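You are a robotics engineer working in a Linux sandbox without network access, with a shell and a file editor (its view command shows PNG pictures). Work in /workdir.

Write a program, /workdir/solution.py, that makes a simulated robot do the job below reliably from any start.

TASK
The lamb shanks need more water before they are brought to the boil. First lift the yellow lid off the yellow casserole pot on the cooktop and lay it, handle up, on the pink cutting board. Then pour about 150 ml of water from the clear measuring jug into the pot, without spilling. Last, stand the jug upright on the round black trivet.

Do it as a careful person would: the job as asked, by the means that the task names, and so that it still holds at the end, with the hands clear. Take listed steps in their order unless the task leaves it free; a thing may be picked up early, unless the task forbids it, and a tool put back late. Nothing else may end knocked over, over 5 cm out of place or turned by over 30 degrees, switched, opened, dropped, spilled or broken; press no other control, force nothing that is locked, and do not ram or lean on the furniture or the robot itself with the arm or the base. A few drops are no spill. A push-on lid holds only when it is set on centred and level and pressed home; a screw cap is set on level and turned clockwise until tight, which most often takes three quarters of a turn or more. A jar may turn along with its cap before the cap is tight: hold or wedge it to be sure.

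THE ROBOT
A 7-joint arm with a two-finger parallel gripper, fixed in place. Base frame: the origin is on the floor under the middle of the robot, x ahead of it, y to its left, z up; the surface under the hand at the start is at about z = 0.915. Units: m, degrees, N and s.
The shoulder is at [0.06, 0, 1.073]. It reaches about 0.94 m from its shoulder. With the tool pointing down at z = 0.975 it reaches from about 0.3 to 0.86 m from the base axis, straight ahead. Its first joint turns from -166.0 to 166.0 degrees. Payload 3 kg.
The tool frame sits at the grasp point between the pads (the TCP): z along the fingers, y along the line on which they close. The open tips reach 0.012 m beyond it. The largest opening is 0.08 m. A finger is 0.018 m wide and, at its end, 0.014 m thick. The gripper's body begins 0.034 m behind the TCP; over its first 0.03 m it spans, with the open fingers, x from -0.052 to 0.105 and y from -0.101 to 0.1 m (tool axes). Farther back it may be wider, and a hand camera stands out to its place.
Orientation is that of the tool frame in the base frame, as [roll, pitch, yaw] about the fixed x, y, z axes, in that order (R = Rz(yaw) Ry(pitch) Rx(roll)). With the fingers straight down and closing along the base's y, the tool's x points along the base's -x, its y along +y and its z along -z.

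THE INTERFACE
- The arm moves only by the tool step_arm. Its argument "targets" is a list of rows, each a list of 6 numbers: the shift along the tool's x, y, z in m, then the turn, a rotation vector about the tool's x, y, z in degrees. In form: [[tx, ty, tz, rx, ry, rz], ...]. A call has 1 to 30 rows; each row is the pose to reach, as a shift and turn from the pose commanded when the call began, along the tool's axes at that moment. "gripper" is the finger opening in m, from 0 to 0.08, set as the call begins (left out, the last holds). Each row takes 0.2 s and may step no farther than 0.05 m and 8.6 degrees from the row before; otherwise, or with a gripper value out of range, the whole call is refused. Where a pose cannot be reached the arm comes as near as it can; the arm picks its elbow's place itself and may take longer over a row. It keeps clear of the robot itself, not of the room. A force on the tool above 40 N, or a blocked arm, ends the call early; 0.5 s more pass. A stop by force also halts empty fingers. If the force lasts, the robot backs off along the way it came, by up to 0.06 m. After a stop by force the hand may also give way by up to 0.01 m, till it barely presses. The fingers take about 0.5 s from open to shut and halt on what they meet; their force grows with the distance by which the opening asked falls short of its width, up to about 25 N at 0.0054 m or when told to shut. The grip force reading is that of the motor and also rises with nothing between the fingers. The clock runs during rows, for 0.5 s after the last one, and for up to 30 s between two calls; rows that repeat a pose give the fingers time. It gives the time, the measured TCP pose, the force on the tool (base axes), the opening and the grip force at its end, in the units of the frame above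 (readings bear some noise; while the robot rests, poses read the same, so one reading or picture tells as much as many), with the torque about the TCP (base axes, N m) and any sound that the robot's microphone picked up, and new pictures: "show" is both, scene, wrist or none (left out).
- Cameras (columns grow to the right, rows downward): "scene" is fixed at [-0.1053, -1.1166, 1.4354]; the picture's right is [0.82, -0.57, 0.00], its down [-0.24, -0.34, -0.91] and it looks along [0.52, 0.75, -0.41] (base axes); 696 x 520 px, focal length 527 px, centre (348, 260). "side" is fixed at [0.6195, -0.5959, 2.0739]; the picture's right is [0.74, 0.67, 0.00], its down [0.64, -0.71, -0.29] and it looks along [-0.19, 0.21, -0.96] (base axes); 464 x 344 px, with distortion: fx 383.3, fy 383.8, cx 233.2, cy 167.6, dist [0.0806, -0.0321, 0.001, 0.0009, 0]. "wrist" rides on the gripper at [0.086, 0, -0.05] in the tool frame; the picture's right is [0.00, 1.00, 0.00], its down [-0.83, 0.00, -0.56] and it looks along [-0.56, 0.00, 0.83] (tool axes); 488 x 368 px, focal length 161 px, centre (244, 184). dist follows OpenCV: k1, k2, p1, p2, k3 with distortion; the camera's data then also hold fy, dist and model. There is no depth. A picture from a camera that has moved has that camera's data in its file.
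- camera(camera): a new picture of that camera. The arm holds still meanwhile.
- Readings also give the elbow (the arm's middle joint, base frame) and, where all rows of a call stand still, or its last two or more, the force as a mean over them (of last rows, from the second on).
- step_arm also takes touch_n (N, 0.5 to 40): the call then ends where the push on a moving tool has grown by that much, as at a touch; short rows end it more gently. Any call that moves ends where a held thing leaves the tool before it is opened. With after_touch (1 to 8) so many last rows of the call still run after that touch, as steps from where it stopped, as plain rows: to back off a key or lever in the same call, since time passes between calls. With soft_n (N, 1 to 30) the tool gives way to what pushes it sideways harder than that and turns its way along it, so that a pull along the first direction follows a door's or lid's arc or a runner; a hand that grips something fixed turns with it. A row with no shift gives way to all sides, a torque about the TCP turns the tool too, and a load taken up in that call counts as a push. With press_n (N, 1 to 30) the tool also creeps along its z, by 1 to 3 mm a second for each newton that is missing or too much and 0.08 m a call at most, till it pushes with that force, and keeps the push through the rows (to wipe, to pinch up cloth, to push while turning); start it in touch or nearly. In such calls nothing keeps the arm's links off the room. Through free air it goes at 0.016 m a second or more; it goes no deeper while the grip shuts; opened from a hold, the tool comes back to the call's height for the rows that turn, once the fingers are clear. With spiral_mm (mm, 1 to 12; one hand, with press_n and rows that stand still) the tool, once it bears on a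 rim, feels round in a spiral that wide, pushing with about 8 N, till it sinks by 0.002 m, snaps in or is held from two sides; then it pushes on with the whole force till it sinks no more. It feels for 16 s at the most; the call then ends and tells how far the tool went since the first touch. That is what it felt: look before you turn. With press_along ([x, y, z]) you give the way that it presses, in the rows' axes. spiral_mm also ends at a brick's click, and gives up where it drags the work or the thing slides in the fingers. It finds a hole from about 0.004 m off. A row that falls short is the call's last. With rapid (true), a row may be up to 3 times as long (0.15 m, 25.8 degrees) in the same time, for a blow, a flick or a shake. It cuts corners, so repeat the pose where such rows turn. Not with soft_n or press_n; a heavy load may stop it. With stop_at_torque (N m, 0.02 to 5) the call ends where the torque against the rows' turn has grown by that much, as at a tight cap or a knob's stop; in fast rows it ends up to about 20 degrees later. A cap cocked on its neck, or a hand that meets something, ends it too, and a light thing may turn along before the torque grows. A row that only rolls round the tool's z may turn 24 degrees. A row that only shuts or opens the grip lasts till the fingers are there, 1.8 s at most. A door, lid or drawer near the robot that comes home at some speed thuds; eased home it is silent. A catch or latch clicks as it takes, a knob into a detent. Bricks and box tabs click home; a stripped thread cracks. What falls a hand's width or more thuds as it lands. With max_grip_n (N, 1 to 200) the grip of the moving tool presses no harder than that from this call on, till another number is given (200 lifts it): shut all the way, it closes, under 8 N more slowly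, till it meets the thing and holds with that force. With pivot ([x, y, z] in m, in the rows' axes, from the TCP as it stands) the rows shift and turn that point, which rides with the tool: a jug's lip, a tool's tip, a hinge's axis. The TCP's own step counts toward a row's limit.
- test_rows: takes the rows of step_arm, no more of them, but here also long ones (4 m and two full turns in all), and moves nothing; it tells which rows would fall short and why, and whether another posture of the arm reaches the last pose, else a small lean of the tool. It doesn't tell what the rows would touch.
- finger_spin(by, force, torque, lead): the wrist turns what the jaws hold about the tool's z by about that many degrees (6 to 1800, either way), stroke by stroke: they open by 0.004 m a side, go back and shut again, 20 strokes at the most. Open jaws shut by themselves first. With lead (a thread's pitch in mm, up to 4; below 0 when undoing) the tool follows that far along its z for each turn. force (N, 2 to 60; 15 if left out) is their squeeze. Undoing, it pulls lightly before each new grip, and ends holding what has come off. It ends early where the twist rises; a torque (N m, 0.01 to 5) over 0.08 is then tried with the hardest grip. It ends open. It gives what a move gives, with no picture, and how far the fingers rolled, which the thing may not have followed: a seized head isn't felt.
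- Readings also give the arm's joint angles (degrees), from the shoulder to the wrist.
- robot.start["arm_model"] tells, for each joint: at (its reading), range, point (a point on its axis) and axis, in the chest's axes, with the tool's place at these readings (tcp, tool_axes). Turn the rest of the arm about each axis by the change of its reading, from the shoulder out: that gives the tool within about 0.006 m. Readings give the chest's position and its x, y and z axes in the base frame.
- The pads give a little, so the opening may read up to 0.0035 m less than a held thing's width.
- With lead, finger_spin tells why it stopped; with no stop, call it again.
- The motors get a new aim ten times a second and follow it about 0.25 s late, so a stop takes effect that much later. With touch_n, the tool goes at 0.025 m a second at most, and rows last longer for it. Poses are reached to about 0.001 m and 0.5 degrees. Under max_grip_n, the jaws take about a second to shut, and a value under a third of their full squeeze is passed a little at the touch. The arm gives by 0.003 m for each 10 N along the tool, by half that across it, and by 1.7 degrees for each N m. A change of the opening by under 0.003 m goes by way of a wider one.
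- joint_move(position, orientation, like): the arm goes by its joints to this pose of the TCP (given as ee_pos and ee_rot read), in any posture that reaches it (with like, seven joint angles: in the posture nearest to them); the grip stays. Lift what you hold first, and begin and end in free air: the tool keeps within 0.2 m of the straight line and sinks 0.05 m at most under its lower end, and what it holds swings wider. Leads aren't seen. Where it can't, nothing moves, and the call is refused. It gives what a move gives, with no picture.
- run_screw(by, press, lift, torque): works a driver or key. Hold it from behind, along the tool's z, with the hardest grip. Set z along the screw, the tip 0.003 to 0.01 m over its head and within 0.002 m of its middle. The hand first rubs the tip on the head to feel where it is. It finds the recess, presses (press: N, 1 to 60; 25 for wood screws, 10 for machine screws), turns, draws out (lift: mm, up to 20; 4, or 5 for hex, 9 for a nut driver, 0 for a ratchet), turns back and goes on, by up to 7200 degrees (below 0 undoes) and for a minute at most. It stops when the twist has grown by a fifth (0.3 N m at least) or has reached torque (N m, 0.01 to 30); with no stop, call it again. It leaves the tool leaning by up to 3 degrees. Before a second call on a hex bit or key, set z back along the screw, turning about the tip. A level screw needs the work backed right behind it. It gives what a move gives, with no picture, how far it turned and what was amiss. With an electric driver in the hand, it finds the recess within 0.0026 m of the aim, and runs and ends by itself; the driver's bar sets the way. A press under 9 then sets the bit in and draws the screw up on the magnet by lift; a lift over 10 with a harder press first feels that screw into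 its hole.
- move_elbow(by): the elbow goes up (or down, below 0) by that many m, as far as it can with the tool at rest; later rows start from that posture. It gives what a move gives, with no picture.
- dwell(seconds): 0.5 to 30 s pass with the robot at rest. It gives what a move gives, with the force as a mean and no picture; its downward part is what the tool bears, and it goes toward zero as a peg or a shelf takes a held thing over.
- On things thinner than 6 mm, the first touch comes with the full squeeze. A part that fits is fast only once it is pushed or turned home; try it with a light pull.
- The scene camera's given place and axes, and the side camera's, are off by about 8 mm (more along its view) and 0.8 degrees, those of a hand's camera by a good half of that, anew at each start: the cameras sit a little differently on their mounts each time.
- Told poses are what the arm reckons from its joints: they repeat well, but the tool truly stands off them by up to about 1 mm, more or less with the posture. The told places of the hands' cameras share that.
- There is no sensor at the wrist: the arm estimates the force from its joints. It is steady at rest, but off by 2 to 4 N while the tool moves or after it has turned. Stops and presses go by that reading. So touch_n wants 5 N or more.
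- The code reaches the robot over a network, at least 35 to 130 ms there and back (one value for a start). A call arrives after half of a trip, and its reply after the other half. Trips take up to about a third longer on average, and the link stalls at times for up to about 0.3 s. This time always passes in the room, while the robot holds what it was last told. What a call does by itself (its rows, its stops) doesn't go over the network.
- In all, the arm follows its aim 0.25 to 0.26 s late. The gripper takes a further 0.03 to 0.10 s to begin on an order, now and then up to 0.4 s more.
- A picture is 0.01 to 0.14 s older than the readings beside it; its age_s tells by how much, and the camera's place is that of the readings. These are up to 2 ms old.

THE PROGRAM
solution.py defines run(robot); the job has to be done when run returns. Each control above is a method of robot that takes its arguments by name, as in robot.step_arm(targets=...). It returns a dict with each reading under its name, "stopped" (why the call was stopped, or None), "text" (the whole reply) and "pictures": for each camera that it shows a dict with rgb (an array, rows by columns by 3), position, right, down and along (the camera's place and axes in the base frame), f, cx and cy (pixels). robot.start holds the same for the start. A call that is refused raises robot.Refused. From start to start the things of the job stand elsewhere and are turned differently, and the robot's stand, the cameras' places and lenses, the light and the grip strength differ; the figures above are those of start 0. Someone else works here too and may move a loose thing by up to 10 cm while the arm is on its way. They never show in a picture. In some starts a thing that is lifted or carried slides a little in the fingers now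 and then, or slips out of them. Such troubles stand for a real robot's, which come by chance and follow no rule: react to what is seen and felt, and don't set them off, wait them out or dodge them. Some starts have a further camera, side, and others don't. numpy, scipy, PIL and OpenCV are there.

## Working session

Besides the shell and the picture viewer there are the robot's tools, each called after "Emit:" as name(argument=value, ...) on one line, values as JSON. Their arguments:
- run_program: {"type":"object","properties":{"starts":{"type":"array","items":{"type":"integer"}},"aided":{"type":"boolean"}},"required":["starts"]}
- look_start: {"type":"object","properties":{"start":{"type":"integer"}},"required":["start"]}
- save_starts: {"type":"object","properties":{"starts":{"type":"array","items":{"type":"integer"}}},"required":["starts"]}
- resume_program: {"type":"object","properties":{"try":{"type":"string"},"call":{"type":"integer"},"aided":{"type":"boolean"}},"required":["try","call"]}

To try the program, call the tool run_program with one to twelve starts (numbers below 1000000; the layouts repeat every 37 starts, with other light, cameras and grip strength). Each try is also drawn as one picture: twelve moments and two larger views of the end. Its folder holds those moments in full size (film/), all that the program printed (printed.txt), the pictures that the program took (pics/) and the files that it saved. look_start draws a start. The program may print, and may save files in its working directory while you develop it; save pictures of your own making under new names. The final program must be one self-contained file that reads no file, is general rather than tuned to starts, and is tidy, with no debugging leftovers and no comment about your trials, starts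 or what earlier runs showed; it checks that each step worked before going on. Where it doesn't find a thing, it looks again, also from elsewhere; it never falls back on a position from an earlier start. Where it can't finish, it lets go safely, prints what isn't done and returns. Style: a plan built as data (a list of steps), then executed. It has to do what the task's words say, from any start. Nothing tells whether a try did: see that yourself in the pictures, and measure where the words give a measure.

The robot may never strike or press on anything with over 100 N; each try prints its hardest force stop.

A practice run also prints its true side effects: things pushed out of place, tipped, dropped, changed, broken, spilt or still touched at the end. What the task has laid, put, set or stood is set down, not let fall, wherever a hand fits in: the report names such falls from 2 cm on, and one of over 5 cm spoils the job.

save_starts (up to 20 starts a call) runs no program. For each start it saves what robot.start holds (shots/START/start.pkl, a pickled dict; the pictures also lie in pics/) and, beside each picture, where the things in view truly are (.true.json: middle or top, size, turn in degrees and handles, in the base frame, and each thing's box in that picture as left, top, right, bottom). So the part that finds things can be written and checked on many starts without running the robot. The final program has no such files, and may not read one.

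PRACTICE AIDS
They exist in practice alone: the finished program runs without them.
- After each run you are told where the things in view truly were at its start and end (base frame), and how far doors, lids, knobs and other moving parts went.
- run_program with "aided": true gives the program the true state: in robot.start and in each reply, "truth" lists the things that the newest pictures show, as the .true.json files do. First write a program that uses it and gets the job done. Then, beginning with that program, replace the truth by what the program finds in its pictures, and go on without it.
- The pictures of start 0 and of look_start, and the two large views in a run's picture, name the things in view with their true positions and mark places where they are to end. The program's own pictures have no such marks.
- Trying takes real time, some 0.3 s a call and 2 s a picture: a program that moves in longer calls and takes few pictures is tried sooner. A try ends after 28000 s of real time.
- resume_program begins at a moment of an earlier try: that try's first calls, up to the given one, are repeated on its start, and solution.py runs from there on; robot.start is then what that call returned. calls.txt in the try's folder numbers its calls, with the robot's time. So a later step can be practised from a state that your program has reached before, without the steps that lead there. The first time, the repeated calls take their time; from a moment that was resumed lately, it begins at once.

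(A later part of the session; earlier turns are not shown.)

```bash
cd /workdir && mkdir -p dev && cat > dev/common.py <<'E'
import pickle, json, glob, numpy as np, cv2, os
def load(s):
    d=pickle.load(open(f'/workdir/shots/{s}/start.pkl','rb'))
    T={}
    for f in glob.glob(f'/workdir/shots/{s}/pics/*.true.json'):
        for t in json.load(open(f))['things']:
            T.setdefault(t['name'],t)
    return d,T
def starts():
    return sorted(int(x) for x in os.listdir('/workdir/shots'))
E
cd dev && python3 -c "
from common import *
for n in ['casserole lid','casserole pot','measuring jug','pink cutting board','trivet']:
  print(n)
  for s in starts():
    d,T=load(s)
    t=T.get(n)
    print(s,{k:v for k,v in t.items() if k not in('name','box')} if t else None)
for s in starts():
    d,T=load(s)
    p=d['pictures']
    print(s,d['ee_pos'],d['ee_rot'],d['chest position'],p['scene']['position'],p['scene']['f'],p['wrist']['f'],p['side']['position'] if 'side' in p else None, [k for k in T if k not in ['casserole lid','casserole pot','measuring jug','pink cutting board','trivet']])
" | sed "s/'//g"
```

```text
casserole lid
0 {centre: [0.678, -0.159, 1.06], size: [0.284, 0.208, 0.074], yaw: -119.0, tilt: 8, foot_top_z: [1.001, 1.119], handles: [[0.68, -0.163, 1.091]]}
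1 {centre: [0.728, -0.159, 1.06], size: [0.284, 0.208, 0.074], yaw: -119.0, tilt: 8, foot_top_z: [1.001, 1.119], handles: [[0.73, -0.163, 1.091]]}
2 {centre: [0.778, 0.341, 1.06], size: [0.284, 0.208, 0.074], yaw: -119.0, tilt: 8, foot_top_z: [1.001, 1.119], handles: [[0.78, 0.337, 1.091]]}
3 {centre: [0.45, 0.58, 1.06], size: [0.284, 0.208, 0.074], yaw: -74.0, tilt: 8, foot_top_z: [1.001, 1.119], handles: [[0.454, 0.578, 1.091]]}
4 {centre: [0.728, -0.159, 1.06], size: [0.284, 0.208, 0.074], yaw: -119.0, tilt: 8, foot_top_z: [1.001, 1.119], handles: [[0.73, -0.163, 1.091]]}
5 {centre: [0.678, -0.159, 1.06], size: [0.284, 0.208, 0.074], yaw: -119.0, tilt: 8, foot_top_z: [1.001, 1.119], handles: [[0.68, -0.163, 1.091]]}
6 {centre: [0.678, -0.159, 1.06], size: [0.284, 0.208, 0.074], yaw: -119.0, tilt: 8, foot_top_z: [1.001, 1.119], handles: [[0.68, -0.163, 1.091]]}
7 {centre: [0.45, 0.579, 1.06], size: [0.284, 0.208, 0.074], yaw: -74.0, tilt: 8, foot_top_z: [1.001, 1.119], handles: [[0.455, 0.578, 1.091]]}
8 {centre: [0.678, -0.109, 1.06], size: [0.284, 0.208, 0.074], yaw: -119.0, tilt: 8, foot_top_z: [1.001, 1.119], handles: [[0.68, -0.113, 1.091]]}
9 {centre: [0.678, -0.209, 1.06], size: [0.284, 0.208, 0.074], yaw: -119.0, tilt: 8, foot_top_z: [1.001, 1.119], handles: [[0.68, -0.213, 1.091]]}
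10 {centre: [0.678, -0.159, 1.06], size: [0.284, 0.208, 0.074], yaw: -119.0, tilt: 8, foot_top_z: [1.001, 1.119], handles: [[0.68, -0.163, 1.091]]}
11 {centre: [0.678, -0.109, 1.06], size: [0.284, 0.208, 0.074], yaw: -119.0, tilt: 8, foot_top_z: [1.001, 1.119], handles: [[0.68, -0.113, 1.091]]}
12 {centre: [0.678, -0.159, 1.06], size: [0.284, 0.208, 0.074], yaw: -119.0, tilt: 8, foot_top_z: [1.001, 1.119], handles: [[0.68, -0.163, 1.091]]}
13 {centre: [0.678, -0.109, 1.06], size: [0.284, 0.208, 0.074], yaw: -119.0, tilt: 8, foot_top_z: [1.001, 1.119], handles: [[0.68, -0.113, 1.091]]}
14 {centre: [0.209, 0.728, 1.06], size: [0.284, 0.208, 0.074], yaw: -29.0, tilt: 8, foot_top_z: [1.001, 1.119], handles: [[0.213, 0.73, 1.091]]}
15 {centre: [0.728, -0.109, 1.06], size: [0.284, 0.208, 0.074], yaw: -119.0, tilt: 8, foot_top_z: [1.001, 1.119], handles: [[0.73, -0.113, 1.091]]}
16 {centre: [0.678, -0.159, 1.06], size: [0.284, 0.208, 0.074], yaw: -119.0, tilt: 8, foot_top_z: [1.001, 1.119], handles: [[0.68, -0.163, 1.091]]}
17 {centre: [0.678, -0.109, 1.06], size: [0.284, 0.208, 0.074], yaw: -119.0, tilt: 8, foot_top_z: [1.001, 1.119], handles: [[0.68, -0.113, 1.091]]}
18 {centre: [0.678, -0.209, 1.06], size: [0.284, 0.208, 0.074], yaw: -119.0, tilt: 8, foot_top_z: [1.001, 1.119], handles: [[0.68, -0.213, 1.091]]}
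19 {centre: [0.678, -0.159, 1.06], size: [0.284, 0.208, 0.074], yaw: -119.0, tilt: 8, foot_top_z: [1.001, 1.119], handles: [[0.68, -0.163, 1.091]]}
20 {centre: [0.45, 0.65, 1.06], size: [0.284, 0.208, 0.074], yaw: -74.0, tilt: 8, foot_top_z: [1.001, 1.119], handles: [[0.455, 0.649, 1.091]]}
21 {centre: [0.678, -0.159, 1.06], size: [0.284, 0.208, 0.074], yaw: -119.0, tilt: 8, foot_top_z: [1.001, 1.119], handles: [[0.68, -0.163, 1.091]]}
22 {centre: [0.678, -0.159, 1.06], size: [0.284, 0.208, 0.074], yaw: -119.0, tilt: 8, foot_top_z: [1.001, 1.119], handles: [[0.68, -0.163, 1.091]]}
23 {centre: [0.678, -0.109, 1.06], size: [0.284, 0.208, 0.074], yaw: -119.0, tilt: 8, foot_top_z: [1.001, 1.119], handles: [[0.68, -0.113, 1.091]]}
24 {centre: [0.678, -0.159, 1.06], size: [0.284, 0.208, 0.074], yaw: -119.0, tilt: 8, foot_top_z: [1.001, 1.119], handles: [[0.68, -0.163, 1.091]]}
25 {centre: [0.678, -0.159, 1.06], size: [0.284, 0.208, 0.074], yaw: -119.0, tilt: 8, foot_top_z: [1.001, 1.119], handles: [[0.68, -0.163, 1.091]]}
26 {centre: [0.678, -0.159, 1.06], size: [0.284, 0.208, 0.074], yaw: -119.0, tilt: 8, foot_top_z: [1.001, 1.119], handles: [[0.68, -0.163, 1.091]]}
27 {centre: [0.45, 0.579, 1.06], size: [0.284, 0.208, 0.074], yaw: -74.0, tilt: 8, foot_top_z: [1.001, 1.119], handles: [[0.455, 0.578, 1.091]]}
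28 {centre: [0.109, 0.728, 1.06], size: [0.284, 0.208, 0.074], yaw: -29.0, tilt: 8, foot_top_z: [1.001, 1.119], handles: [[0.113, 0.73, 1.091]]}
29 {centre: [0.678, -0.209, 1.06], size: [0.284, 0.208, 0.074], yaw: -119.0, tilt: 8, foot_top_z: [1.001, 1.119], handles: [[0.68, -0.213, 1.091]]}
30 {centre: [0.45, 0.721, 1.06], size: [0.284, 0.208, 0.074], yaw: -74.0, tilt: 8, foot_top_z: [1.001, 1.119], handles: [[0.455, 0.72, 1.091]]}
31 {centre: [0.678, -0.159, 1.06], size: [0.284, 0.208, 0.074], yaw: -119.0, tilt: 8, foot_top_z: [1.001, 1.119], handles: [[0.68, -0.163, 1.091]]}
32 {centre: [0.678, -0.209, 1.06], size: [0.284, 0.208, 0.074], yaw: -119.0, tilt: 8, foot_top_z: [1.001, 1.119], handles: [[0.68, -0.213, 1.091]]}
33 {centre: [0.678, -0.159, 1.06], size: [0.284, 0.208, 0.074], yaw: -119.0, tilt: 8, foot_top_z: [1.001, 1.119], handles: [[0.68, -0.163, 1.091]]}
34 {centre: [0.728, -0.109, 1.06], size: [0.284, 0.208, 0.074], yaw: -119.0, tilt: 8, foot_top_z: [1.001, 1.119], handles: [[0.73, -0.113, 1.091]]}
35 {centre: [0.678, -0.109, 1.06], size: [0.284, 0.208, 0.074], yaw: -119.0, tilt: 8, foot_top_z: [1.001, 1.119], handles: [[0.68, -0.113, 1.091]]}
36 {centre: [0.678, -0.209, 1.06], size: [0.284, 0.208, 0.074], yaw: -119.0, tilt: 8, foot_top_z: [1.001, 1.119], handles: [[0.68, -0.213, 1.091]]}
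37 {centre: [0.678, -0.159, 1.06], size: [0.284, 0.208, 0.074], yaw: -119.0, tilt: 8, foot_top_z: [1.001, 1.119], handles: [[0.68, -0.163, 1.091]]}
38 {centre: [0.728, -0.159, 1.06], size: [0.284, 0.208, 0.074], yaw: -119.0, tilt: 8, foot_top_z: [1.001, 1.119], handles: [[0.73, -0.163, 1.091]]}
39 {centre: [0.778, 0.341, 1.06], size: [0.284, 0.208, 0.074], yaw: -119.0, tilt: 8, foot_top_z: [1.001, 1.119], handles: [[0.78, 0.337, 1.091]]}
casserole pot
0 {centre: [0.671, -0.116, 0.97], size: [0.313, 0.202, 0.11], yaw: -105.0, tilt: 0, foot_top_z: [0.915, 1.025], handles: [[0.709, 0.026, 1.012], [0.633, -0.258, 1.012]]}
1 {centre: [0.721, -0.116, 0.97], size: [0.313, 0.202, 0.11], yaw: -105.0, tilt: 0, foot_top_z: [0.915, 1.025], handles: [[0.759, 0.026, 1.012], [0.683, -0.258, 1.012]]}
2 {centre: [0.771, 0.384, 0.97], size: [0.313, 0.202, 0.11], yaw: -105.0, tilt: 0, foot_top_z: [0.915, 1.025], handles: [[0.809, 0.526, 1.012], [0.733, 0.242, 1.012]]}
3 {centre: [0.415, 0.604, 0.97], size: [0.313, 0.202, 0.11], yaw: -60.0, tilt: 0, foot_top_z: [0.915, 1.025], handles: [[0.341, 0.732, 1.012], [0.489, 0.477, 1.012]]}
4 {centre: [0.721, -0.116, 0.97], size: [0.313, 0.202, 0.11], yaw: -105.0, tilt: 0, foot_top_z: [0.915, 1.025], handles: [[0.759, 0.026, 1.012], [0.683, -0.258, 1.012]]}
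5 {centre: [0.671, -0.116, 0.97], size: [0.313, 0.202, 0.11], yaw: -105.0, tilt: 0, foot_top_z: [0.915, 1.025], handles: [[0.709, 0.026, 1.012], [0.633, -0.258, 1.012]]}
6 {centre: [0.671, -0.116, 0.97], size: [0.313, 0.202, 0.11], yaw: -105.0, tilt: 0, foot_top_z: [0.915, 1.025], handles: [[0.709, 0.026, 1.012], [0.633, -0.258, 1.012]]}
7 {centre: [0.415, 0.604, 0.97], size: [0.313, 0.202, 0.11], yaw: -60.0, tilt: 0, foot_top_z: [0.915, 1.025], handles: [[0.342, 0.731, 1.012], [0.489, 0.477, 1.012]]}
8 {centre: [0.671, -0.066, 0.97], size: [0.313, 0.202, 0.11], yaw: -105.0, tilt: 0, foot_top_z: [0.915, 1.025], handles: [[0.709, 0.076, 1.012], [0.633, -0.208, 1.012]]}
9 {centre: [0.671, -0.167, 0.97], size: [0.313, 0.202, 0.11], yaw: -105.0, tilt: 0, foot_top_z: [0.915, 1.025], handles: [[0.709, -0.025, 1.012], [0.633, -0.309, 1.012]]}
10 {centre: [0.671, -0.116, 0.97], size: [0.313, 0.202, 0.11], yaw: -105.0, tilt: 0, foot_top_z: [0.915, 1.025], handles: [[0.709, 0.026, 1.012], [0.633, -0.258, 1.012]]}
11 {centre: [0.671, -0.067, 0.97], size: [0.313, 0.202, 0.11], yaw: -105.0, tilt: 0, foot_top_z: [0.915, 1.025], handles: [[0.709, 0.075, 1.012], [0.633, -0.209, 1.012]]}
12 {centre: [0.671, -0.117, 0.97], size: [0.313, 0.202, 0.11], yaw: -105.0, tilt: 0, foot_top_z: [0.915, 1.025], handles: [[0.709, 0.025, 1.012], [0.633, -0.259, 1.012]]}
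13 {centre: [0.671, -0.066, 0.97], size: [0.313, 0.202, 0.11], yaw: -105.0, tilt: 0, foot_top_z: [0.915, 1.025], handles: [[0.709, 0.076, 1.012], [0.633, -0.208, 1.012]]}
14 {centre: [0.166, 0.721, 0.97], size: [0.313, 0.202, 0.11], yaw: -15.0, tilt: 0, foot_top_z: [0.915, 1.025], handles: [[0.024, 0.759, 1.012], [0.308, 0.683, 1.012]]}
15 {centre: [0.721, -0.067, 0.97], size: [0.313, 0.202, 0.11], yaw: -105.0, tilt: 0, foot_top_z: [0.915, 1.025], handles: [[0.759, 0.075, 1.012], [0.683, -0.209, 1.012]]}
16 {centre: [0.671, -0.117, 0.97], size: [0.313, 0.202, 0.11], yaw: -105.0, tilt: 0, foot_top_z: [0.915, 1.025], handles: [[0.709, 0.025, 1.012], [0.633, -0.259, 1.012]]}
17 {centre: [0.671, -0.067, 0.97], size: [0.313, 0.202, 0.11], yaw: -105.0, tilt: 0, foot_top_z: [0.915, 1.025], handles: [[0.709, 0.075, 1.012], [0.633, -0.209, 1.012]]}
18 {centre: [0.671, -0.166, 0.97], size: [0.313, 0.202, 0.11], yaw: -105.0, tilt: 0, foot_top_z: [0.915, 1.025], handles: [[0.709, -0.024, 1.012], [0.633, -0.308, 1.012]]}
19 {centre: [0.671, -0.116, 0.97], size: [0.313, 0.202, 0.11], yaw: -105.0, tilt: 0, foot_top_z: [0.915, 1.025], handles: [[0.709, 0.026, 1.012], [0.633, -0.258, 1.012]]}
20 {centre: [0.415, 0.675, 0.97], size: [0.313, 0.202, 0.11], yaw: -60.0, tilt: 0, foot_top_z: [0.915, 1.025], handles: [[0.342, 0.802, 1.012], [0.489, 0.548, 1.012]]}
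21 {centre: [0.671, -0.117, 0.97], size: [0.313, 0.202, 0.11], yaw: -105.0, tilt: 0, foot_top_z: [0.915, 1.025], handles: [[0.709, 0.025, 1.012], [0.633, -0.259, 1.012]]}
22 {centre: [0.671, -0.116, 0.97], size: [0.313, 0.202, 0.11], yaw: -105.0, tilt: 0, foot_top_z: [0.915, 1.025], handles: [[0.709, 0.026, 1.012], [0.633, -0.258, 1.012]]}
23 {centre: [0.671, -0.066, 0.97], size: [0.313, 0.202, 0.11], yaw: -105.0, tilt: 0, foot_top_z: [0.915, 1.025], handles: [[0.709, 0.076, 1.012], [0.633, -0.208, 1.012]]}
24 {centre: [0.671, -0.117, 0.97], size: [0.313, 0.202, 0.11], yaw: -105.0, tilt: 0, foot_top_z: [0.915, 1.025], handles: [[0.709, 0.025, 1.012], [0.633, -0.259, 1.012]]}
25 {centre: [0.671, -0.117, 0.97], size: [0.313, 0.202, 0.11], yaw: -105.0, tilt: 0, foot_top_z: [0.915, 1.025], handles: [[0.709, 0.025, 1.012], [0.633, -0.259, 1.012]]}
26 {centre: [0.671, -0.117, 0.97], size: [0.313, 0.202, 0.11], yaw: -105.0, tilt: 0, foot_top_z: [0.915, 1.025], handles: [[0.709, 0.025, 1.012], [0.633, -0.259, 1.012]]}
27 {centre: [0.415, 0.604, 0.97], size: [0.313, 0.202, 0.11], yaw: -60.0, tilt: 0, foot_top_z: [0.915, 1.025], handles: [[0.342, 0.731, 1.012], [0.489, 0.477, 1.012]]}
28 {centre: [0.066, 0.721, 0.97], size: [0.313, 0.202, 0.11], yaw: -15.0, tilt: 0, foot_top_z: [0.915, 1.025], handles: [[-0.076, 0.759, 1.012], [0.208, 0.683, 1.012]]}
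29 {centre: [0.671, -0.167, 0.97], size: [0.313, 0.202, 0.11], yaw: -105.0, tilt: 0, foot_top_z: [0.915, 1.025], handles: [[0.709, -0.025, 1.012], [0.633, -0.309, 1.012]]}
30 {centre: [0.415, 0.746, 0.97], size: [0.313, 0.202, 0.11], yaw: -60.0, tilt: 0, foot_top_z: [0.915, 1.025], handles: [[0.342, 0.873, 1.012], [0.489, 0.618, 1.012]]}
31 {centre: [0.671, -0.116, 0.97], size: [0.313, 0.202, 0.11], yaw: -105.0, tilt: 0, foot_top_z: [0.915, 1.025], handles: [[0.709, 0.026, 1.012], [0.633, -0.258, 1.012]]}
32 {centre: [0.671, -0.167, 0.97], size: [0.313, 0.202, 0.11], yaw: -105.0, tilt: 0, foot_top_z: [0.915, 1.025], handles: [[0.709, -0.025, 1.012], [0.633, -0.309, 1.012]]}
33 {centre: [0.671, -0.117, 0.97], size: [0.313, 0.202, 0.11], yaw: -105.0, tilt: 0, foot_top_z: [0.915, 1.025], handles: [[0.709, 0.025, 1.012], [0.633, -0.259, 1.012]]}
34 {centre: [0.721, -0.066, 0.97], size: [0.313, 0.202, 0.11], yaw: -105.0, tilt: 0, foot_top_z: [0.915, 1.025], handles: [[0.759, 0.076, 1.012], [0.683, -0.208, 1.012]]}
35 {centre: [0.671, -0.066, 0.97], size: [0.313, 0.202, 0.11], yaw: -105.0, tilt: 0, foot_top_z: [0.915, 1.025], handles: [[0.709, 0.076, 1.012], [0.633, -0.208, 1.012]]}
36 {centre: [0.671, -0.167, 0.97], size: [0.313, 0.202, 0.11], yaw: -105.0, tilt: 0, foot_top_z: [0.915, 1.025], handles: [[0.709, -0.025, 1.012], [0.633, -0.309, 1.012]]}
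37 {centre: [0.671, -0.117, 0.97], size: [0.313, 0.202, 0.11], yaw: -105.0, tilt: 0, foot_top_z: [0.915, 1.025], handles: [[0.709, 0.025, 1.012], [0.633, -0.259, 1.012]]}
38 {centre: [0.721, -0.116, 0.97], size: [0.313, 0.202, 0.11], yaw: -105.0, tilt: 0, foot_top_z: [0.915, 1.025], handles: [[0.759, 0.026, 1.012], [0.683, -0.258, 1.012]]}
39 {centre: [0.771, 0.384, 0.97], size: [0.313, 0.202, 0.11], yaw: -105.0, tilt: 0, foot_top_z: [0.915, 1.025], handles: [[0.809, 0.526, 1.012], [0.733, 0.242, 1.012]]}
measuring jug
0 {centre: [0.311, -0.357, 0.987], size: [0.173, 0.12, 0.145], yaw: -138.0, tilt: 0, foot_top_z: [0.915, 1.06], handles: [[0.251, -0.41, 0.995]]}
1 {centre: [0.38, -0.464, 0.987], size: [0.173, 0.12, 0.145], yaw: -94.0, tilt: 0, foot_top_z: [0.915, 1.06], handles: [[0.375, -0.544, 0.995]]}
2 {centre: [0.37, 0.095, 0.987], size: [0.173, 0.12, 0.145], yaw: -90.0, tilt: 0, foot_top_z: [0.915, 1.06], handles: [[0.37, 0.015, 0.995]]}
3 {centre: [0.436, 0.171, 0.987], size: [0.173, 0.12, 0.145], yaw: 165.0, tilt: 0, foot_top_z: [0.915, 1.06], handles: [[0.358, 0.192, 0.995]]}
4 {centre: [0.349, -0.412, 0.987], size: [0.173, 0.12, 0.145], yaw: 160.0, tilt: 0, foot_top_z: [0.915, 1.06], handles: [[0.274, -0.384, 0.995]]}
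5 {centre: [0.264, -0.352, 0.987], size: [0.173, 0.12, 0.145], yaw: -17.0, tilt: 0, foot_top_z: [0.915, 1.06], handles: [[0.341, -0.375, 0.995]]}
6 {centre: [0.359, -0.427, 0.987], size: [0.173, 0.12, 0.145], yaw: -63.0, tilt: 0, foot_top_z: [0.915, 1.06], handles: [[0.396, -0.498, 0.995]]}
7 {centre: [0.576, 0.128, 0.987], size: [0.173, 0.12, 0.145], yaw: 45.0, tilt: 0, foot_top_z: [0.915, 1.06], handles: [[0.633, 0.184, 0.995]]}
8 {centre: [0.265, -0.301, 0.987], size: [0.173, 0.12, 0.145], yaw: 30.0, tilt: 0, foot_top_z: [0.915, 1.06], handles: [[0.334, -0.26, 0.995]]}
9 {centre: [0.307, -0.439, 0.987], size: [0.173, 0.12, 0.145], yaw: 55.0, tilt: 0, foot_top_z: [0.915, 1.06], handles: [[0.353, -0.373, 0.995]]}
10 {centre: [0.339, -0.342, 0.987], size: [0.173, 0.12, 0.145], yaw: -33.0, tilt: 0, foot_top_z: [0.915, 1.06], handles: [[0.407, -0.386, 0.995]]}
11 {centre: [0.344, -0.43, 0.987], size: [0.173, 0.12, 0.145], yaw: 60.0, tilt: 0, foot_top_z: [0.915, 1.06], handles: [[0.385, -0.361, 0.995]]}
12 {centre: [0.298, -0.348, 0.987], size: [0.173, 0.12, 0.145], yaw: 178.0, tilt: 0, foot_top_z: [0.915, 1.06], handles: [[0.218, -0.345, 0.995]]}
13 {centre: [0.284, -0.454, 0.987], size: [0.173, 0.12, 0.145], yaw: -74.0, tilt: 0, foot_top_z: [0.915, 1.06], handles: [[0.306, -0.531, 0.995]]}
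14 {centre: [0.373, 0.461, 0.987], size: [0.173, 0.12, 0.145], yaw: -174.0, tilt: 0, foot_top_z: [0.915, 1.06], handles: [[0.294, 0.453, 0.995]]}
15 {centre: [0.274, -0.357, 0.987], size: [0.173, 0.12, 0.145], yaw: 79.0, tilt: 0, foot_top_z: [0.915, 1.06], handles: [[0.289, -0.278, 0.995]]}
< truncated lines 100-112 >
...173, 0.12, 0.145], yaw: -74.0, tilt: 0, foot_top_z: [0.915, 1.06], handles: [[0.33, 0.219, 0.995]]}
29 {centre: [0.396, -0.469, 0.987], size: [0.173, 0.12, 0.145], yaw: 92.0, tilt: 0, foot_top_z: [0.915, 1.06], handles: [[0.394, -0.389, 0.995]]}
30 {centre: [0.333, 0.366, 0.987], size: [0.173, 0.12, 0.145], yaw: 91.0, tilt: 0, foot_top_z: [0.915, 1.06], handles: [[0.331, 0.446, 0.995]]}
31 {centre: [0.307, -0.38, 0.987], size: [0.173, 0.12, 0.145], yaw: 83.0, tilt: 0, foot_top_z: [0.915, 1.06], handles: [[0.316, -0.301, 0.995]]}
32 {centre: [0.294, -0.371, 0.987], size: [0.173, 0.12, 0.145], yaw: 89.0, tilt: 0, foot_top_z: [0.915, 1.06], handles: [[0.295, -0.291, 0.995]]}
33 {centre: [0.241, -0.349, 0.987], size: [0.173, 0.12, 0.145], yaw: -86.0, tilt: 0, foot_top_z: [0.915, 1.06], handles: [[0.246, -0.429, 0.995]]}
34 {centre: [0.444, -0.369, 0.987], size: [0.173, 0.12, 0.145], yaw: 6.0, tilt: 0, foot_top_z: [0.915, 1.06], handles: [[0.523, -0.361, 0.995]]}
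35 {centre: [0.361, -0.34, 0.987], size: [0.173, 0.12, 0.145], yaw: 12.0, tilt: 0, foot_top_z: [0.915, 1.06], handles: [[0.44, -0.323, 0.995]]}
36 {centre: [0.266, -0.457, 0.987], size: [0.173, 0.12, 0.145], yaw: 39.0, tilt: 0, foot_top_z: [0.915, 1.06], handles: [[0.329, -0.407, 0.995]]}
37 {centre: [0.311, -0.357, 0.987], size: [0.173, 0.12, 0.145], yaw: -139.0, tilt: 0, foot_top_z: [0.915, 1.06], handles: [[0.251, -0.41, 0.995]]}
38 {centre: [0.38, -0.464, 0.987], size: [0.173, 0.12, 0.145], yaw: -94.0, tilt: 0, foot_top_z: [0.915, 1.06], handles: [[0.375, -0.544, 0.995]]}
39 {centre: [0.37, 0.095, 0.987], size: [0.173, 0.12, 0.145], yaw: -90.0, tilt: 0, foot_top_z: [0.915, 1.06], handles: [[0.37, 0.015, 0.995]]}
pink cutting board
0 {centre: [0.642, -0.396, 0.922], size: [0.25, 0.17, 0.014], yaw: 0.0, tilt: 0, foot_top_z: [0.915, 0.929]}
1 {centre: [0.615, -0.509, 0.922], size: [0.25, 0.17, 0.014], yaw: -108.0, tilt: 0, foot_top_z: [0.915, 0.929]}
2 {centre: [0.891, -0.011, 0.922], size: [0.25, 0.17, 0.014], yaw: 9.0, tilt: 0, foot_top_z: [0.915, 0.929]}
3 {centre: [0.781, 0.386, 0.922], size: [0.25, 0.17, 0.014], yaw: -153.0, tilt: 0, foot_top_z: [0.915, 0.929]}
4 {centre: [0.696, -0.45, 0.922], size: [0.25, 0.17, 0.014], yaw: 76.0, tilt: 0, foot_top_z: [0.915, 0.929]}
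5 {centre: [0.71, -0.552, 0.922], size: [0.25, 0.17, 0.014], yaw: -93.0, tilt: 0, foot_top_z: [0.915, 0.929]}
6 {centre: [0.714, -0.519, 0.922], size: [0.25, 0.17, 0.014], yaw: -31.0, tilt: 0, foot_top_z: [0.915, 0.929]}
7 {centre: [0.782, 0.443, 0.922], size: [0.25, 0.17, 0.014], yaw: 140.0, tilt: 0, foot_top_z: [0.915, 0.929]}
8 {centre: [0.691, -0.461, 0.922], size: [0.25, 0.17, 0.014], yaw: -41.0, tilt: 0, foot_top_z: [0.915, 0.929]}
9 {centre: [0.662, -0.536, 0.922], size: [0.25, 0.17, 0.014], yaw: -32.0, tilt: 0, foot_top_z: [0.915, 0.929]}
10 {centre: [0.631, -0.575, 0.922], size: [0.25, 0.17, 0.014], yaw: -39.0, tilt: 0, foot_top_z: [0.915, 0.929]}
11 {centre: [0.634, -0.4, 0.922], size: [0.25, 0.17, 0.014], yaw: -172.0, tilt: 0, foot_top_z: [0.915, 0.929]}
12 {centre: [0.652, -0.457, 0.922], size: [0.25, 0.17, 0.014], yaw: 48.0, tilt: 0, foot_top_z: [0.915, 0.929]}
13 {centre: [0.72, -0.411, 0.922], size: [0.25, 0.17, 0.014], yaw: -125.0, tilt: 0, foot_top_z: [0.915, 0.929]}
14 {centre: [0.539, 0.722, 0.922], size: [0.25, 0.17, 0.014], yaw: -115.0, tilt: 0, foot_top_z: [0.915, 0.929]}
15 {centre: [0.679, -0.438, 0.922], size: [0.25, 0.17, 0.014], yaw: 79.0, tilt: 0, foot_top_z: [0.915, 0.929]}
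16 {centre: [0.769, -0.554, 0.922], size: [0.25, 0.17, 0.014], yaw: 170.0, tilt: 0, foot_top_z: [0.915, 0.929]}
17 {centre: [0.552, -0.469, 0.922], size: [0.25, 0.17, 0.014], yaw: -97.0, tilt: 0, foot_top_z: [0.915, 0.929]}
18 {centre: [0.774, -0.529, 0.922], size: [0.25, 0.17, 0.014], yaw: -13.0, tilt: 0, foot_top_z: [0.915, 0.929]}
19 {centre: [0.658, -0.464, 0.922], size: [0.25, 0.17, 0.014], yaw: -99.0, tilt: 0, foot_top_z: [0.915, 0.929]}
20 {centre: [0.637, 0.351, 0.922], size: [0.25, 0.17, 0.014], yaw: 170.0, tilt: 0, foot_top_z: [0.915, 0.929]}
21 {centre: [0.716, -0.516, 0.922], size: [0.25, 0.17, 0.014], yaw: -73.0, tilt: 0, foot_top_z: [0.915, 0.929]}
22 {centre: [0.735, -0.5, 0.922], size: [0.25, 0.17, 0.014], yaw: -101.0, tilt: 0, foot_top_z: [0.915, 0.929]}
23 {centre: [0.624, -0.448, 0.922], size: [0.25, 0.17, 0.014], yaw: 80.0, tilt: 0, foot_top_z: [0.915, 0.929]}
24 {centre: [0.641, -0.56, 0.922], size: [0.25, 0.17, 0.014], yaw: -20.0, tilt: 0, foot_top_z: [0.915, 0.929]}
25 {centre: [0.611, -0.427, 0.922], size: [0.25, 0.17, 0.014], yaw: -18.0, tilt: 0, foot_top_z: [0.915, 0.929]}
26 {centre: [0.554, -0.462, 0.922], size: [0.25, 0.17, 0.014], yaw: -168.0, tilt: 0, foot_top_z: [0.915, 0.929]}
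27 {centre: [0.735, 0.323, 0.922], size: [0.25, 0.17, 0.014], yaw: 24.0, tilt: 0, foot_top_z: [0.915, 0.929]}
28 {centre: [0.505, 0.663, 0.922], size: [0.25, 0.17, 0.014], yaw: -90.0, tilt: 0, foot_top_z: [0.915, 0.929]}
29 {centre: [0.65, -0.574, 0.922], size: [0.25, 0.17, 0.014], yaw: 162.0, tilt: 0, foot_top_z: [0.915, 0.929]}
30 {centre: [0.74, 0.403, 0.922], size: [0.25, 0.17, 0.014], yaw: -160.0, tilt: 0, foot_top_z: [0.915, 0.929]}
31 {centre: [0.63, -0.558, 0.922], size: [0.25, 0.17, 0.014], yaw: 24.0, tilt: 0, foot_top_z: [0.915, 0.929]}
32 {centre: [0.708, -0.494, 0.922], size: [0.25, 0.17, 0.014], yaw: 1.0, tilt: 0, foot_top_z: [0.915, 0.929]}
33 {centre: [0.56, -0.462, 0.922], size: [0.25, 0.17, 0.014], yaw: 39.0, tilt: 0, foot_top_z: [0.915, 0.929]}
34 {centre: [0.711, -0.524, 0.922], size: [0.25, 0.17, 0.014], yaw: 117.0, tilt: 0, foot_top_z: [0.915, 0.929]}
35 {centre: [0.645, -0.497, 0.922], size: [0.25, 0.17, 0.014], yaw: -98.0, tilt: 0, foot_top_z: [0.915, 0.929]}
36 {centre: [0.559, -0.564, 0.922], size: [0.25, 0.17, 0.014], yaw: 16.0, tilt: 0, foot_top_z: [0.915, 0.929]}
37 {centre: [0.642, -0.396, 0.922], size: [0.25, 0.17, 0.014], yaw: 0.0, tilt: 0, foot_top_z: [0.915, 0.929]}
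38 {centre: [0.615, -0.509, 0.922], size: [0.25, 0.17, 0.014], yaw: -108.0, tilt: 0, foot_top_z: [0.915, 0.929]}
39 {centre: [0.891, -0.011, 0.922], size: [0.25, 0.17, 0.014], yaw: 9.0, tilt: 0, foot_top_z: [0.915, 0.929]}
trivet
0 {top: [0.296, -0.785, 0.933], size: [0.122, 0.122], yaw: 113.0}
1 {top: [0.332, -0.836, 0.933], size: [0.122, 0.122], yaw: -177.0}
2 {top: [0.369, -0.133, 0.933], size: [0.122, 0.122], yaw: -5.0}
3 {top: [0.544, -0.075, 0.933], size: [0.122, 0.122], yaw: -14.0}
4 {top: [0.305, -0.647, 0.933], size: [0.122, 0.122], yaw: 143.0}
5 {top: [0.266, -0.658, 0.933], size: [0.122, 0.122], yaw: -13.0}
6 {top: [0.292, -0.721, 0.933], size: [0.122, 0.122], yaw: 57.0}
7 {top: [0.637, -0.152, 0.933], size: [0.122, 0.122], yaw: 20.0}
8 {top: [0.268, -0.658, 0.933], size: [0.122, 0.122], yaw: -9.0}
9 {top: [0.315, -0.703, 0.933], size: [0.122, 0.122], yaw: -48.0}
10 {top: [0.3, -0.726, 0.933], size: [0.122, 0.122], yaw: 135.0}
11 {top: [0.297, -0.68, 0.933], size: [0.122, 0.122], yaw: -113.0}
12 {top: [0.348, -0.708, 0.933], size: [0.122, 0.122], yaw: -172.0}
13 {top: [0.32, -0.68, 0.933], size: [0.122, 0.122], yaw: 73.0}
14 {top: [0.744, 0.388, 0.933], size: [0.122, 0.122], yaw: 81.0}
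15 {top: [0.4, -0.651, 0.933], size: [0.122, 0.122], yaw: 179.0}
16 {top: [0.318, -0.794, 0.933], size: [0.122, 0.122], yaw: 154.0}
17 {top: [0.261, -0.559, 0.933], size: [0.122, 0.122], yaw: 170.0}
18 {top: [0.263, -0.664, 0.933], size: [0.122, 0.122], yaw: -150.0}
19 {top: [0.268, -0.604, 0.933], size: [0.122, 0.122], yaw: 10.0}
20 {top: [0.653, -0.059, 0.933], size: [0.122, 0.122], yaw: -166.0}
21 {top: [0.281, -0.796, 0.933], size: [0.122, 0.122], yaw: 160.0}
22 {top: [0.278, -0.695, 0.933], size: [0.122, 0.122], yaw: 83.0}
23 {top: [0.279, -0.658, 0.933], size: [0.122, 0.122], yaw: 34.0}
24 {top: [0.324, -0.753, 0.933], size: [0.122, 0.122], yaw: 131.0}
25 {top: [0.258, -0.607, 0.933], size: [0.122, 0.122], yaw: -107.0}
26 {top: [0.246, -0.815, 0.933], size: [0.122, 0.122], yaw: -100.0}
27 {top: [0.576, -0.081, 0.933], size: [0.122, 0.122], yaw: -178.0}
28 {top: [0.705, 0.288, 0.933], size: [0.122, 0.122], yaw: 83.0}
29 {top: [0.282, -0.745, 0.933], size: [0.122, 0.122], yaw: -99.0}
30 {top: [0.557, 0.038, 0.933], size: [0.122, 0.122], yaw: 131.0}
31 {top: [0.255, -0.596, 0.933], size: [0.122, 0.122], yaw: -8.0}
32 {top: [0.415, -0.642, 0.933], size: [0.122, 0.122], yaw: 0.0}
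33 {top: [0.269, -0.659, 0.933], size: [0.122, 0.122], yaw: 132.0}
34 {top: [0.42, -0.557, 0.933], size: [0.122, 0.122], yaw: -2.0}
35 {top: [0.248, -0.669, 0.933], size: [0.122, 0.122], yaw: -161.0}
36 {top: [0.242, -0.676, 0.933], size: [0.122, 0.122], yaw: -87.0}
37 {top: [0.296, -0.785, 0.933], size: [0.122, 0.122], yaw: 113.0}
38 {top: [0.332, -0.836, 0.933], size: [0.122, 0.122], yaw: -177.0}
39 {top: [0.369, -0.133, 0.933], size: [0.122, 0.122], yaw: -5.0}
0 [0.4552, -0.1686, 1.3051] [180.0, 0.0, 180.0] [-0.0, 0.0001, 1.0731] [-0.1053 -1.1166  1.4354] 527.4 161.3 [ 0.6195 -0.5959  2.0739] [onion wedge, lamb shank]
1 [0.2203, -0.3707, 1.3167] [180.0, 0.0, -180.0] [-0.0001, 0.0001, 1.0731] [ 0.0085 -1.0111  1.7449] 446.2 161.3 [ 0.4826 -0.5072  2.1227] []
2 [0.4924, -0.1996, 1.3147] [-179.8, 0.0, -179.9] [0.0001, 0.0, 1.0729] [0.2534 0.9582 1.734 ] 651.7 161.3 [ 0.2624 -0.0252  2.1032] [mushroom gills, mushroom stem, portobello mushroom]
3 [0.4252, -0.0846, 1.3263] [-180.0, 0.0, -179.9] [-0.0, -0.0001, 1.0729] [-0.1003  0.6323  1.9328] 556.4 161.3 [0.6125 0.0392 2.1141] []
4 [0.4892, -0.1979, 1.3551] [-179.9, 0.1, 179.9] [-0.0001, -0.0001, 1.073] [-0.1547 -0.8     1.5745] 508.6 161.3 [ 0.6173 -0.7834  2.3118] [onion wedge]
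5 [0.0914, -0.3679, 1.3569] [180.0, -0.2, 180.0] [-0.0002, -0.0001, 1.0731] [ 0.0337 -0.932   1.8094] 493.7 161.3 [ 0.496  -0.5465  2.1055] []
6 [0.3352, -0.3506, 1.3023] [179.9, 0.0, -179.8] [0.0001, -0.0, 1.073] [-0.2508 -1.5833  2.1269] 714.3 161.3 [ 0.3128 -0.6421  2.064 ] []
7 [0.3328, 0.3188, 1.3263] [-180.0, 0.1, 180.0] [-0.0, -0.0001, 1.0729] [ 0.4329 -1.2395  2.0172] 714.3 161.3 [0.8659 0.1727 2.055 ] [onion wedge]
8 [0.3806, -0.2232, 1.256] [180.0, 0.0, -180.0] [0.0001, -0.0, 1.073] [-0.6465 -0.873   1.6687] 714.3 161.3 [ 0.4635 -0.5681  2.0964] [lamb shank, front right burner knob, onion wedge]
9 [0.4993, -0.0313, 1.3005] [-180.0, 0.0, -180.0] [-0.0002, -0.0002, 1.073] [-0.1396 -0.8808  1.6552] 516.3 161.3 [ 0.1778 -0.2385  2.0222] [onion wedge, lamb shank]
10 [0.4479, -0.1859, 1.3571] [-180.0, 0.0, 180.0] [-0.0001, -0.0, 1.073] [-0.1586 -0.5854  1.8351] 609.3 161.3 [ 0.5564 -0.5282  2.0856] [onion wedge, lamb shank]
11 [0.3754, -0.1601, 1.2757] [180.0, 0.1, 179.9] [0.0001, -0.0001, 1.0731] [ 0.0569 -1.0889  1.4971] 490.7 161.3 [ 0.7676 -0.4318  2.0238] [lamb shank, onion wedge, front right burner knob]
12 [0.2732, -0.4227, 1.3059] [-180.0, -0.1, -180.0] [-0.0, 0.0001, 1.0731] [ 0.172  -1.1568  1.4784] 495.9 161.3 [ 0.6457 -0.6431  1.9984] []
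13 [0.3986, -0.098, 1.3535] [180.0, 0.0, 180.0] [0.0002, 0.0, 1.073] [-0.0499 -0.5164  1.923 ] 514.0 161.3 [ 0.7477 -0.459   2.0463] [onion wedge]
14 [0.4004, 0.2276, 1.3564] [180.0, 0.0, 180.0] [-0.0002, 0.0, 1.073] [ 0.9537 -0.1767  1.3424] 601.7 161.3 [0.4941 0.5021 2.0645] []
15 [0.515, -0.1925, 1.3093] [180.0, 0.0, -180.0] [0.0001, -0.0002, 1.0731] [ 0.2003 -1.0966  1.5011] 498.7 161.3 [ 0.3093 -0.1668  2.0351] [onion wedge]
16 [0.3351, -0.4409, 1.2991] [-180.0, 0.0, 179.9] [-0.0, 0.0001, 1.073] [-0.7125 -0.8267  1.4014] 714.3 161.3 [ 0.4565 -0.4793  2.1111] []
17 [0.4036, 0.0738, 1.3438] [179.9, 0.2, 180.0] [0.0001, -0.0001, 1.0731] [-0.2069 -0.4866  1.7425] 497.4 161.3 [ 0.4861 -0.4956  2.0179] []
18 [0.3276, -0.2048, 1.2729] [-180.0, -0.1, 180.0] [-0.0001, -0.0001, 1.073] [-0.5073 -0.8003  1.9394] 714.3 161.3 [ 0.6753 -0.7171  2.0576] [front right burner knob, back right burner knob, lamb shank]
19 [0.3536, -0.3322, 1.3306] [179.9, 0.0, 180.0] [-0.0, 0.0, 1.0729] [ 0.2861 -1.2044  1.2933] 567.6 161.3 [ 0.37   -0.3954  2.064 ] []
20 [0.2106, 0.3711, 1.3429] [180.0, 0.0, 180.0] [0.0001, -0.0002, 1.0731] [-0.2855  0.809   1.4736] 653.7 161.3 [0.5523 0.1395 2.0926] []
21 [0.2777, -0.4466, 1.3186] [180.0, 0.0, -180.0] [0.0, -0.0, 1.0731] [ 0.4491 -1.3227  1.4494] 503.5 161.3 [ 0.643  -0.6926  2.0508] []
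22 [0.1856, -0.4835, 1.2908] [-180.0, 0.0, -180.0] [-0.0, -0.0001, 1.0729] [ 0.4596 -1.6406  1.4174] 714.3 161.3 [ 0.3197 -0.6981  2.0404] []
23 [0.3761, -0.1602, 1.311] [180.0, 0.0, -180.0] [-0.0001, 0.0001, 1.073] [ 0.7406 -1.1505  1.4304] 563.6 161.3 [ 0.44   -0.5256  2.0505] [lamb shank]
24 [0.3268, -0.181, 1.3625] [-179.8, 0.0, 179.9] [-0.0001, 0.0001, 1.073] [-0.3512 -0.8086  1.2927] 640.2 161.3 [ 0.4142 -0.7597  2.0137] []
25 [0.3905, -0.2878, 1.2934] [180.0, 0.0, 179.9] [0.0, 0.0002, 1.0731] [ 0.6364 -1.4671  1.547 ] 714.3 161.3 [ 0.3934 -0.445   2.024 ] [onion wedge, lamb shank]
26 [0.0746, -0.5462, 1.2761] [-180.0, 0.0, 180.0] [-0.0, -0.0001, 1.073] [-0.0566 -1.2236  1.3527] 540.7 161.3 [ 0.3927 -0.5977  2.1044] []
27 [0.2488, 0.4172, 1.2579] [-179.9, 0.1, -180.0] [-0.0, -0.0001, 1.073] [ 0.5463 -0.4863  1.7621] 476.0 161.3 [0.5542 0.1095 2.1075] [onion wedge, lamb shank, front right burner knob, back right burner knob]
28 [0.3876, 0.3899, 1.3505] [180.0, 0.0, -180.0] [-0.0, -0.0, 1.0732] [0.9524 0.0438 1.7132] 440.8 161.3 [0.7003 0.5889 2.0145] []
29 [0.3321, -0.4006, 1.2587] [180.0, 0.0, -180.0] [-0.0001, 0.0002, 1.073] [ 0.7934 -1.2065  1.4864] 526.4 161.3 [ 0.4546 -0.4724  2.0784] [front right burner knob]
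30 [0.4742, 0.22, 1.3644] [-180.0, 0.0, -180.0] [0.0002, -0.0, 1.0728] [ 0.6527 -0.7038  1.8904] 714.3 161.3 [0.7364 0.3634 2.0987] []
31 [0.4288, 0.0559, 1.3292] [-180.0, 0.0, -180.0] [-0.0, -0.0001, 1.0731] [ 0.0027 -0.9777  1.7271] 533.9 161.3 [ 0.3018 -0.493   2.1076] [onion wedge]
32 [0.1509, -0.3741, 1.2894] [179.9, 0.0, 179.9] [0.0001, 0.0001, 1.0731] [-0.0042 -0.8398  1.7845] 573.0 161.3 [ 0.7418 -0.6022  1.9994] []
33 [0.2518, -0.4363, 1.3101] [180.0, 0.0, 180.0] [0.0, -0.0, 1.0732] [-0.1843 -0.9662  1.3499] 604.6 161.3 [ 0.6079 -0.5794  2.0044] []
34 [0.514, 0.1338, 1.2664] [-180.0, -0.2, -179.7] [0.0001, 0.0, 1.0732] [-0.0302 -0.6207  1.8714] 578.4 161.3 [ 0.6974 -0.5148  2.0935] [onion wedge, lamb shank]
35 [0.2131, -0.3467, 1.2561] [179.9, 0.0, 180.0] [0.0002, 0.0, 1.0731] [0.3578 0.3512 1.7931] 530.2 161.3 [ 0.4816 -0.5188  2.0581] []
36 [0.2847, -0.3692, 1.2992] [-180.0, 0.0, -180.0] [0.0, -0.0001, 1.0729] [-0.434  -1.1272  1.6081] 714.3 161.3 [ 0.4483 -0.5166  2.0373] []
37 [0.4841, -0.0286, 1.3269] [180.0, 0.0, -180.0] [-0.0001, -0.0002, 1.0731] [-0.2618 -0.7685  1.6538] 506.4 161.3 [ 0.5435 -0.625   2.0769] [onion wedge, lamb shank]
38 [0.4715, -0.1132, 1.3592] [180.0, 0.0, 180.0] [-0.0, 0.0, 1.0731] [-0.1322 -0.8499  1.7478] 479.3 161.3 [ 0.5654 -0.8066  2.0456] [onion wedge]
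39 [0.4023, 0.2851, 1.2634] [180.0, 0.0, 180.0] [0.0001, 0.0, 1.0731] [-0.1423  0.8206  1.5048] 577.2 161.3 [0.4403 0.0343 2.1549] [front right burner knob, back right burner knob]
```

```bash
cd /workdir/dev && cat >> common.py <<'E'
def montage(ims,cols,path,scale=1.0,labels=None):
    ims=[cv2.resize(np.ascontiguousarray(i),None,fx=scale,fy=scale,interpolation=cv2.INTER_AREA if scale<1 else cv2.INTER_CUBIC) for i in ims]
    h=max(i.shape[0] for i in ims); w=max(i.shape[1] for i in ims)
    rows=(len(ims)+cols-1)//cols
    M=np.zeros((rows*h,cols*w,3),np.uint8)
    for k,i in enumerate(ims):
        if i.ndim==2: i=np.dstack([i]*3)
        i=np.ascontiguousarray(i)
        if labels is not None: cv2.putText(i,str(labels[k]),(3,16),0,0.55,(255,0,0),2)
        M[k//cols*h:k//cols*h+i.shape[0],k%cols*w:k%cols*w+i.shape[1]]=i
    cv2.imwrite(path,M[...,::-1])
E
python3 -c "
from common import *
S=list(range(1,13))
montage([load(s)[0]['pictures']['scene']['rgb'] for s in S],4,'/tmp/m.png',0.7,S)
"
```

```text
(no output)
```

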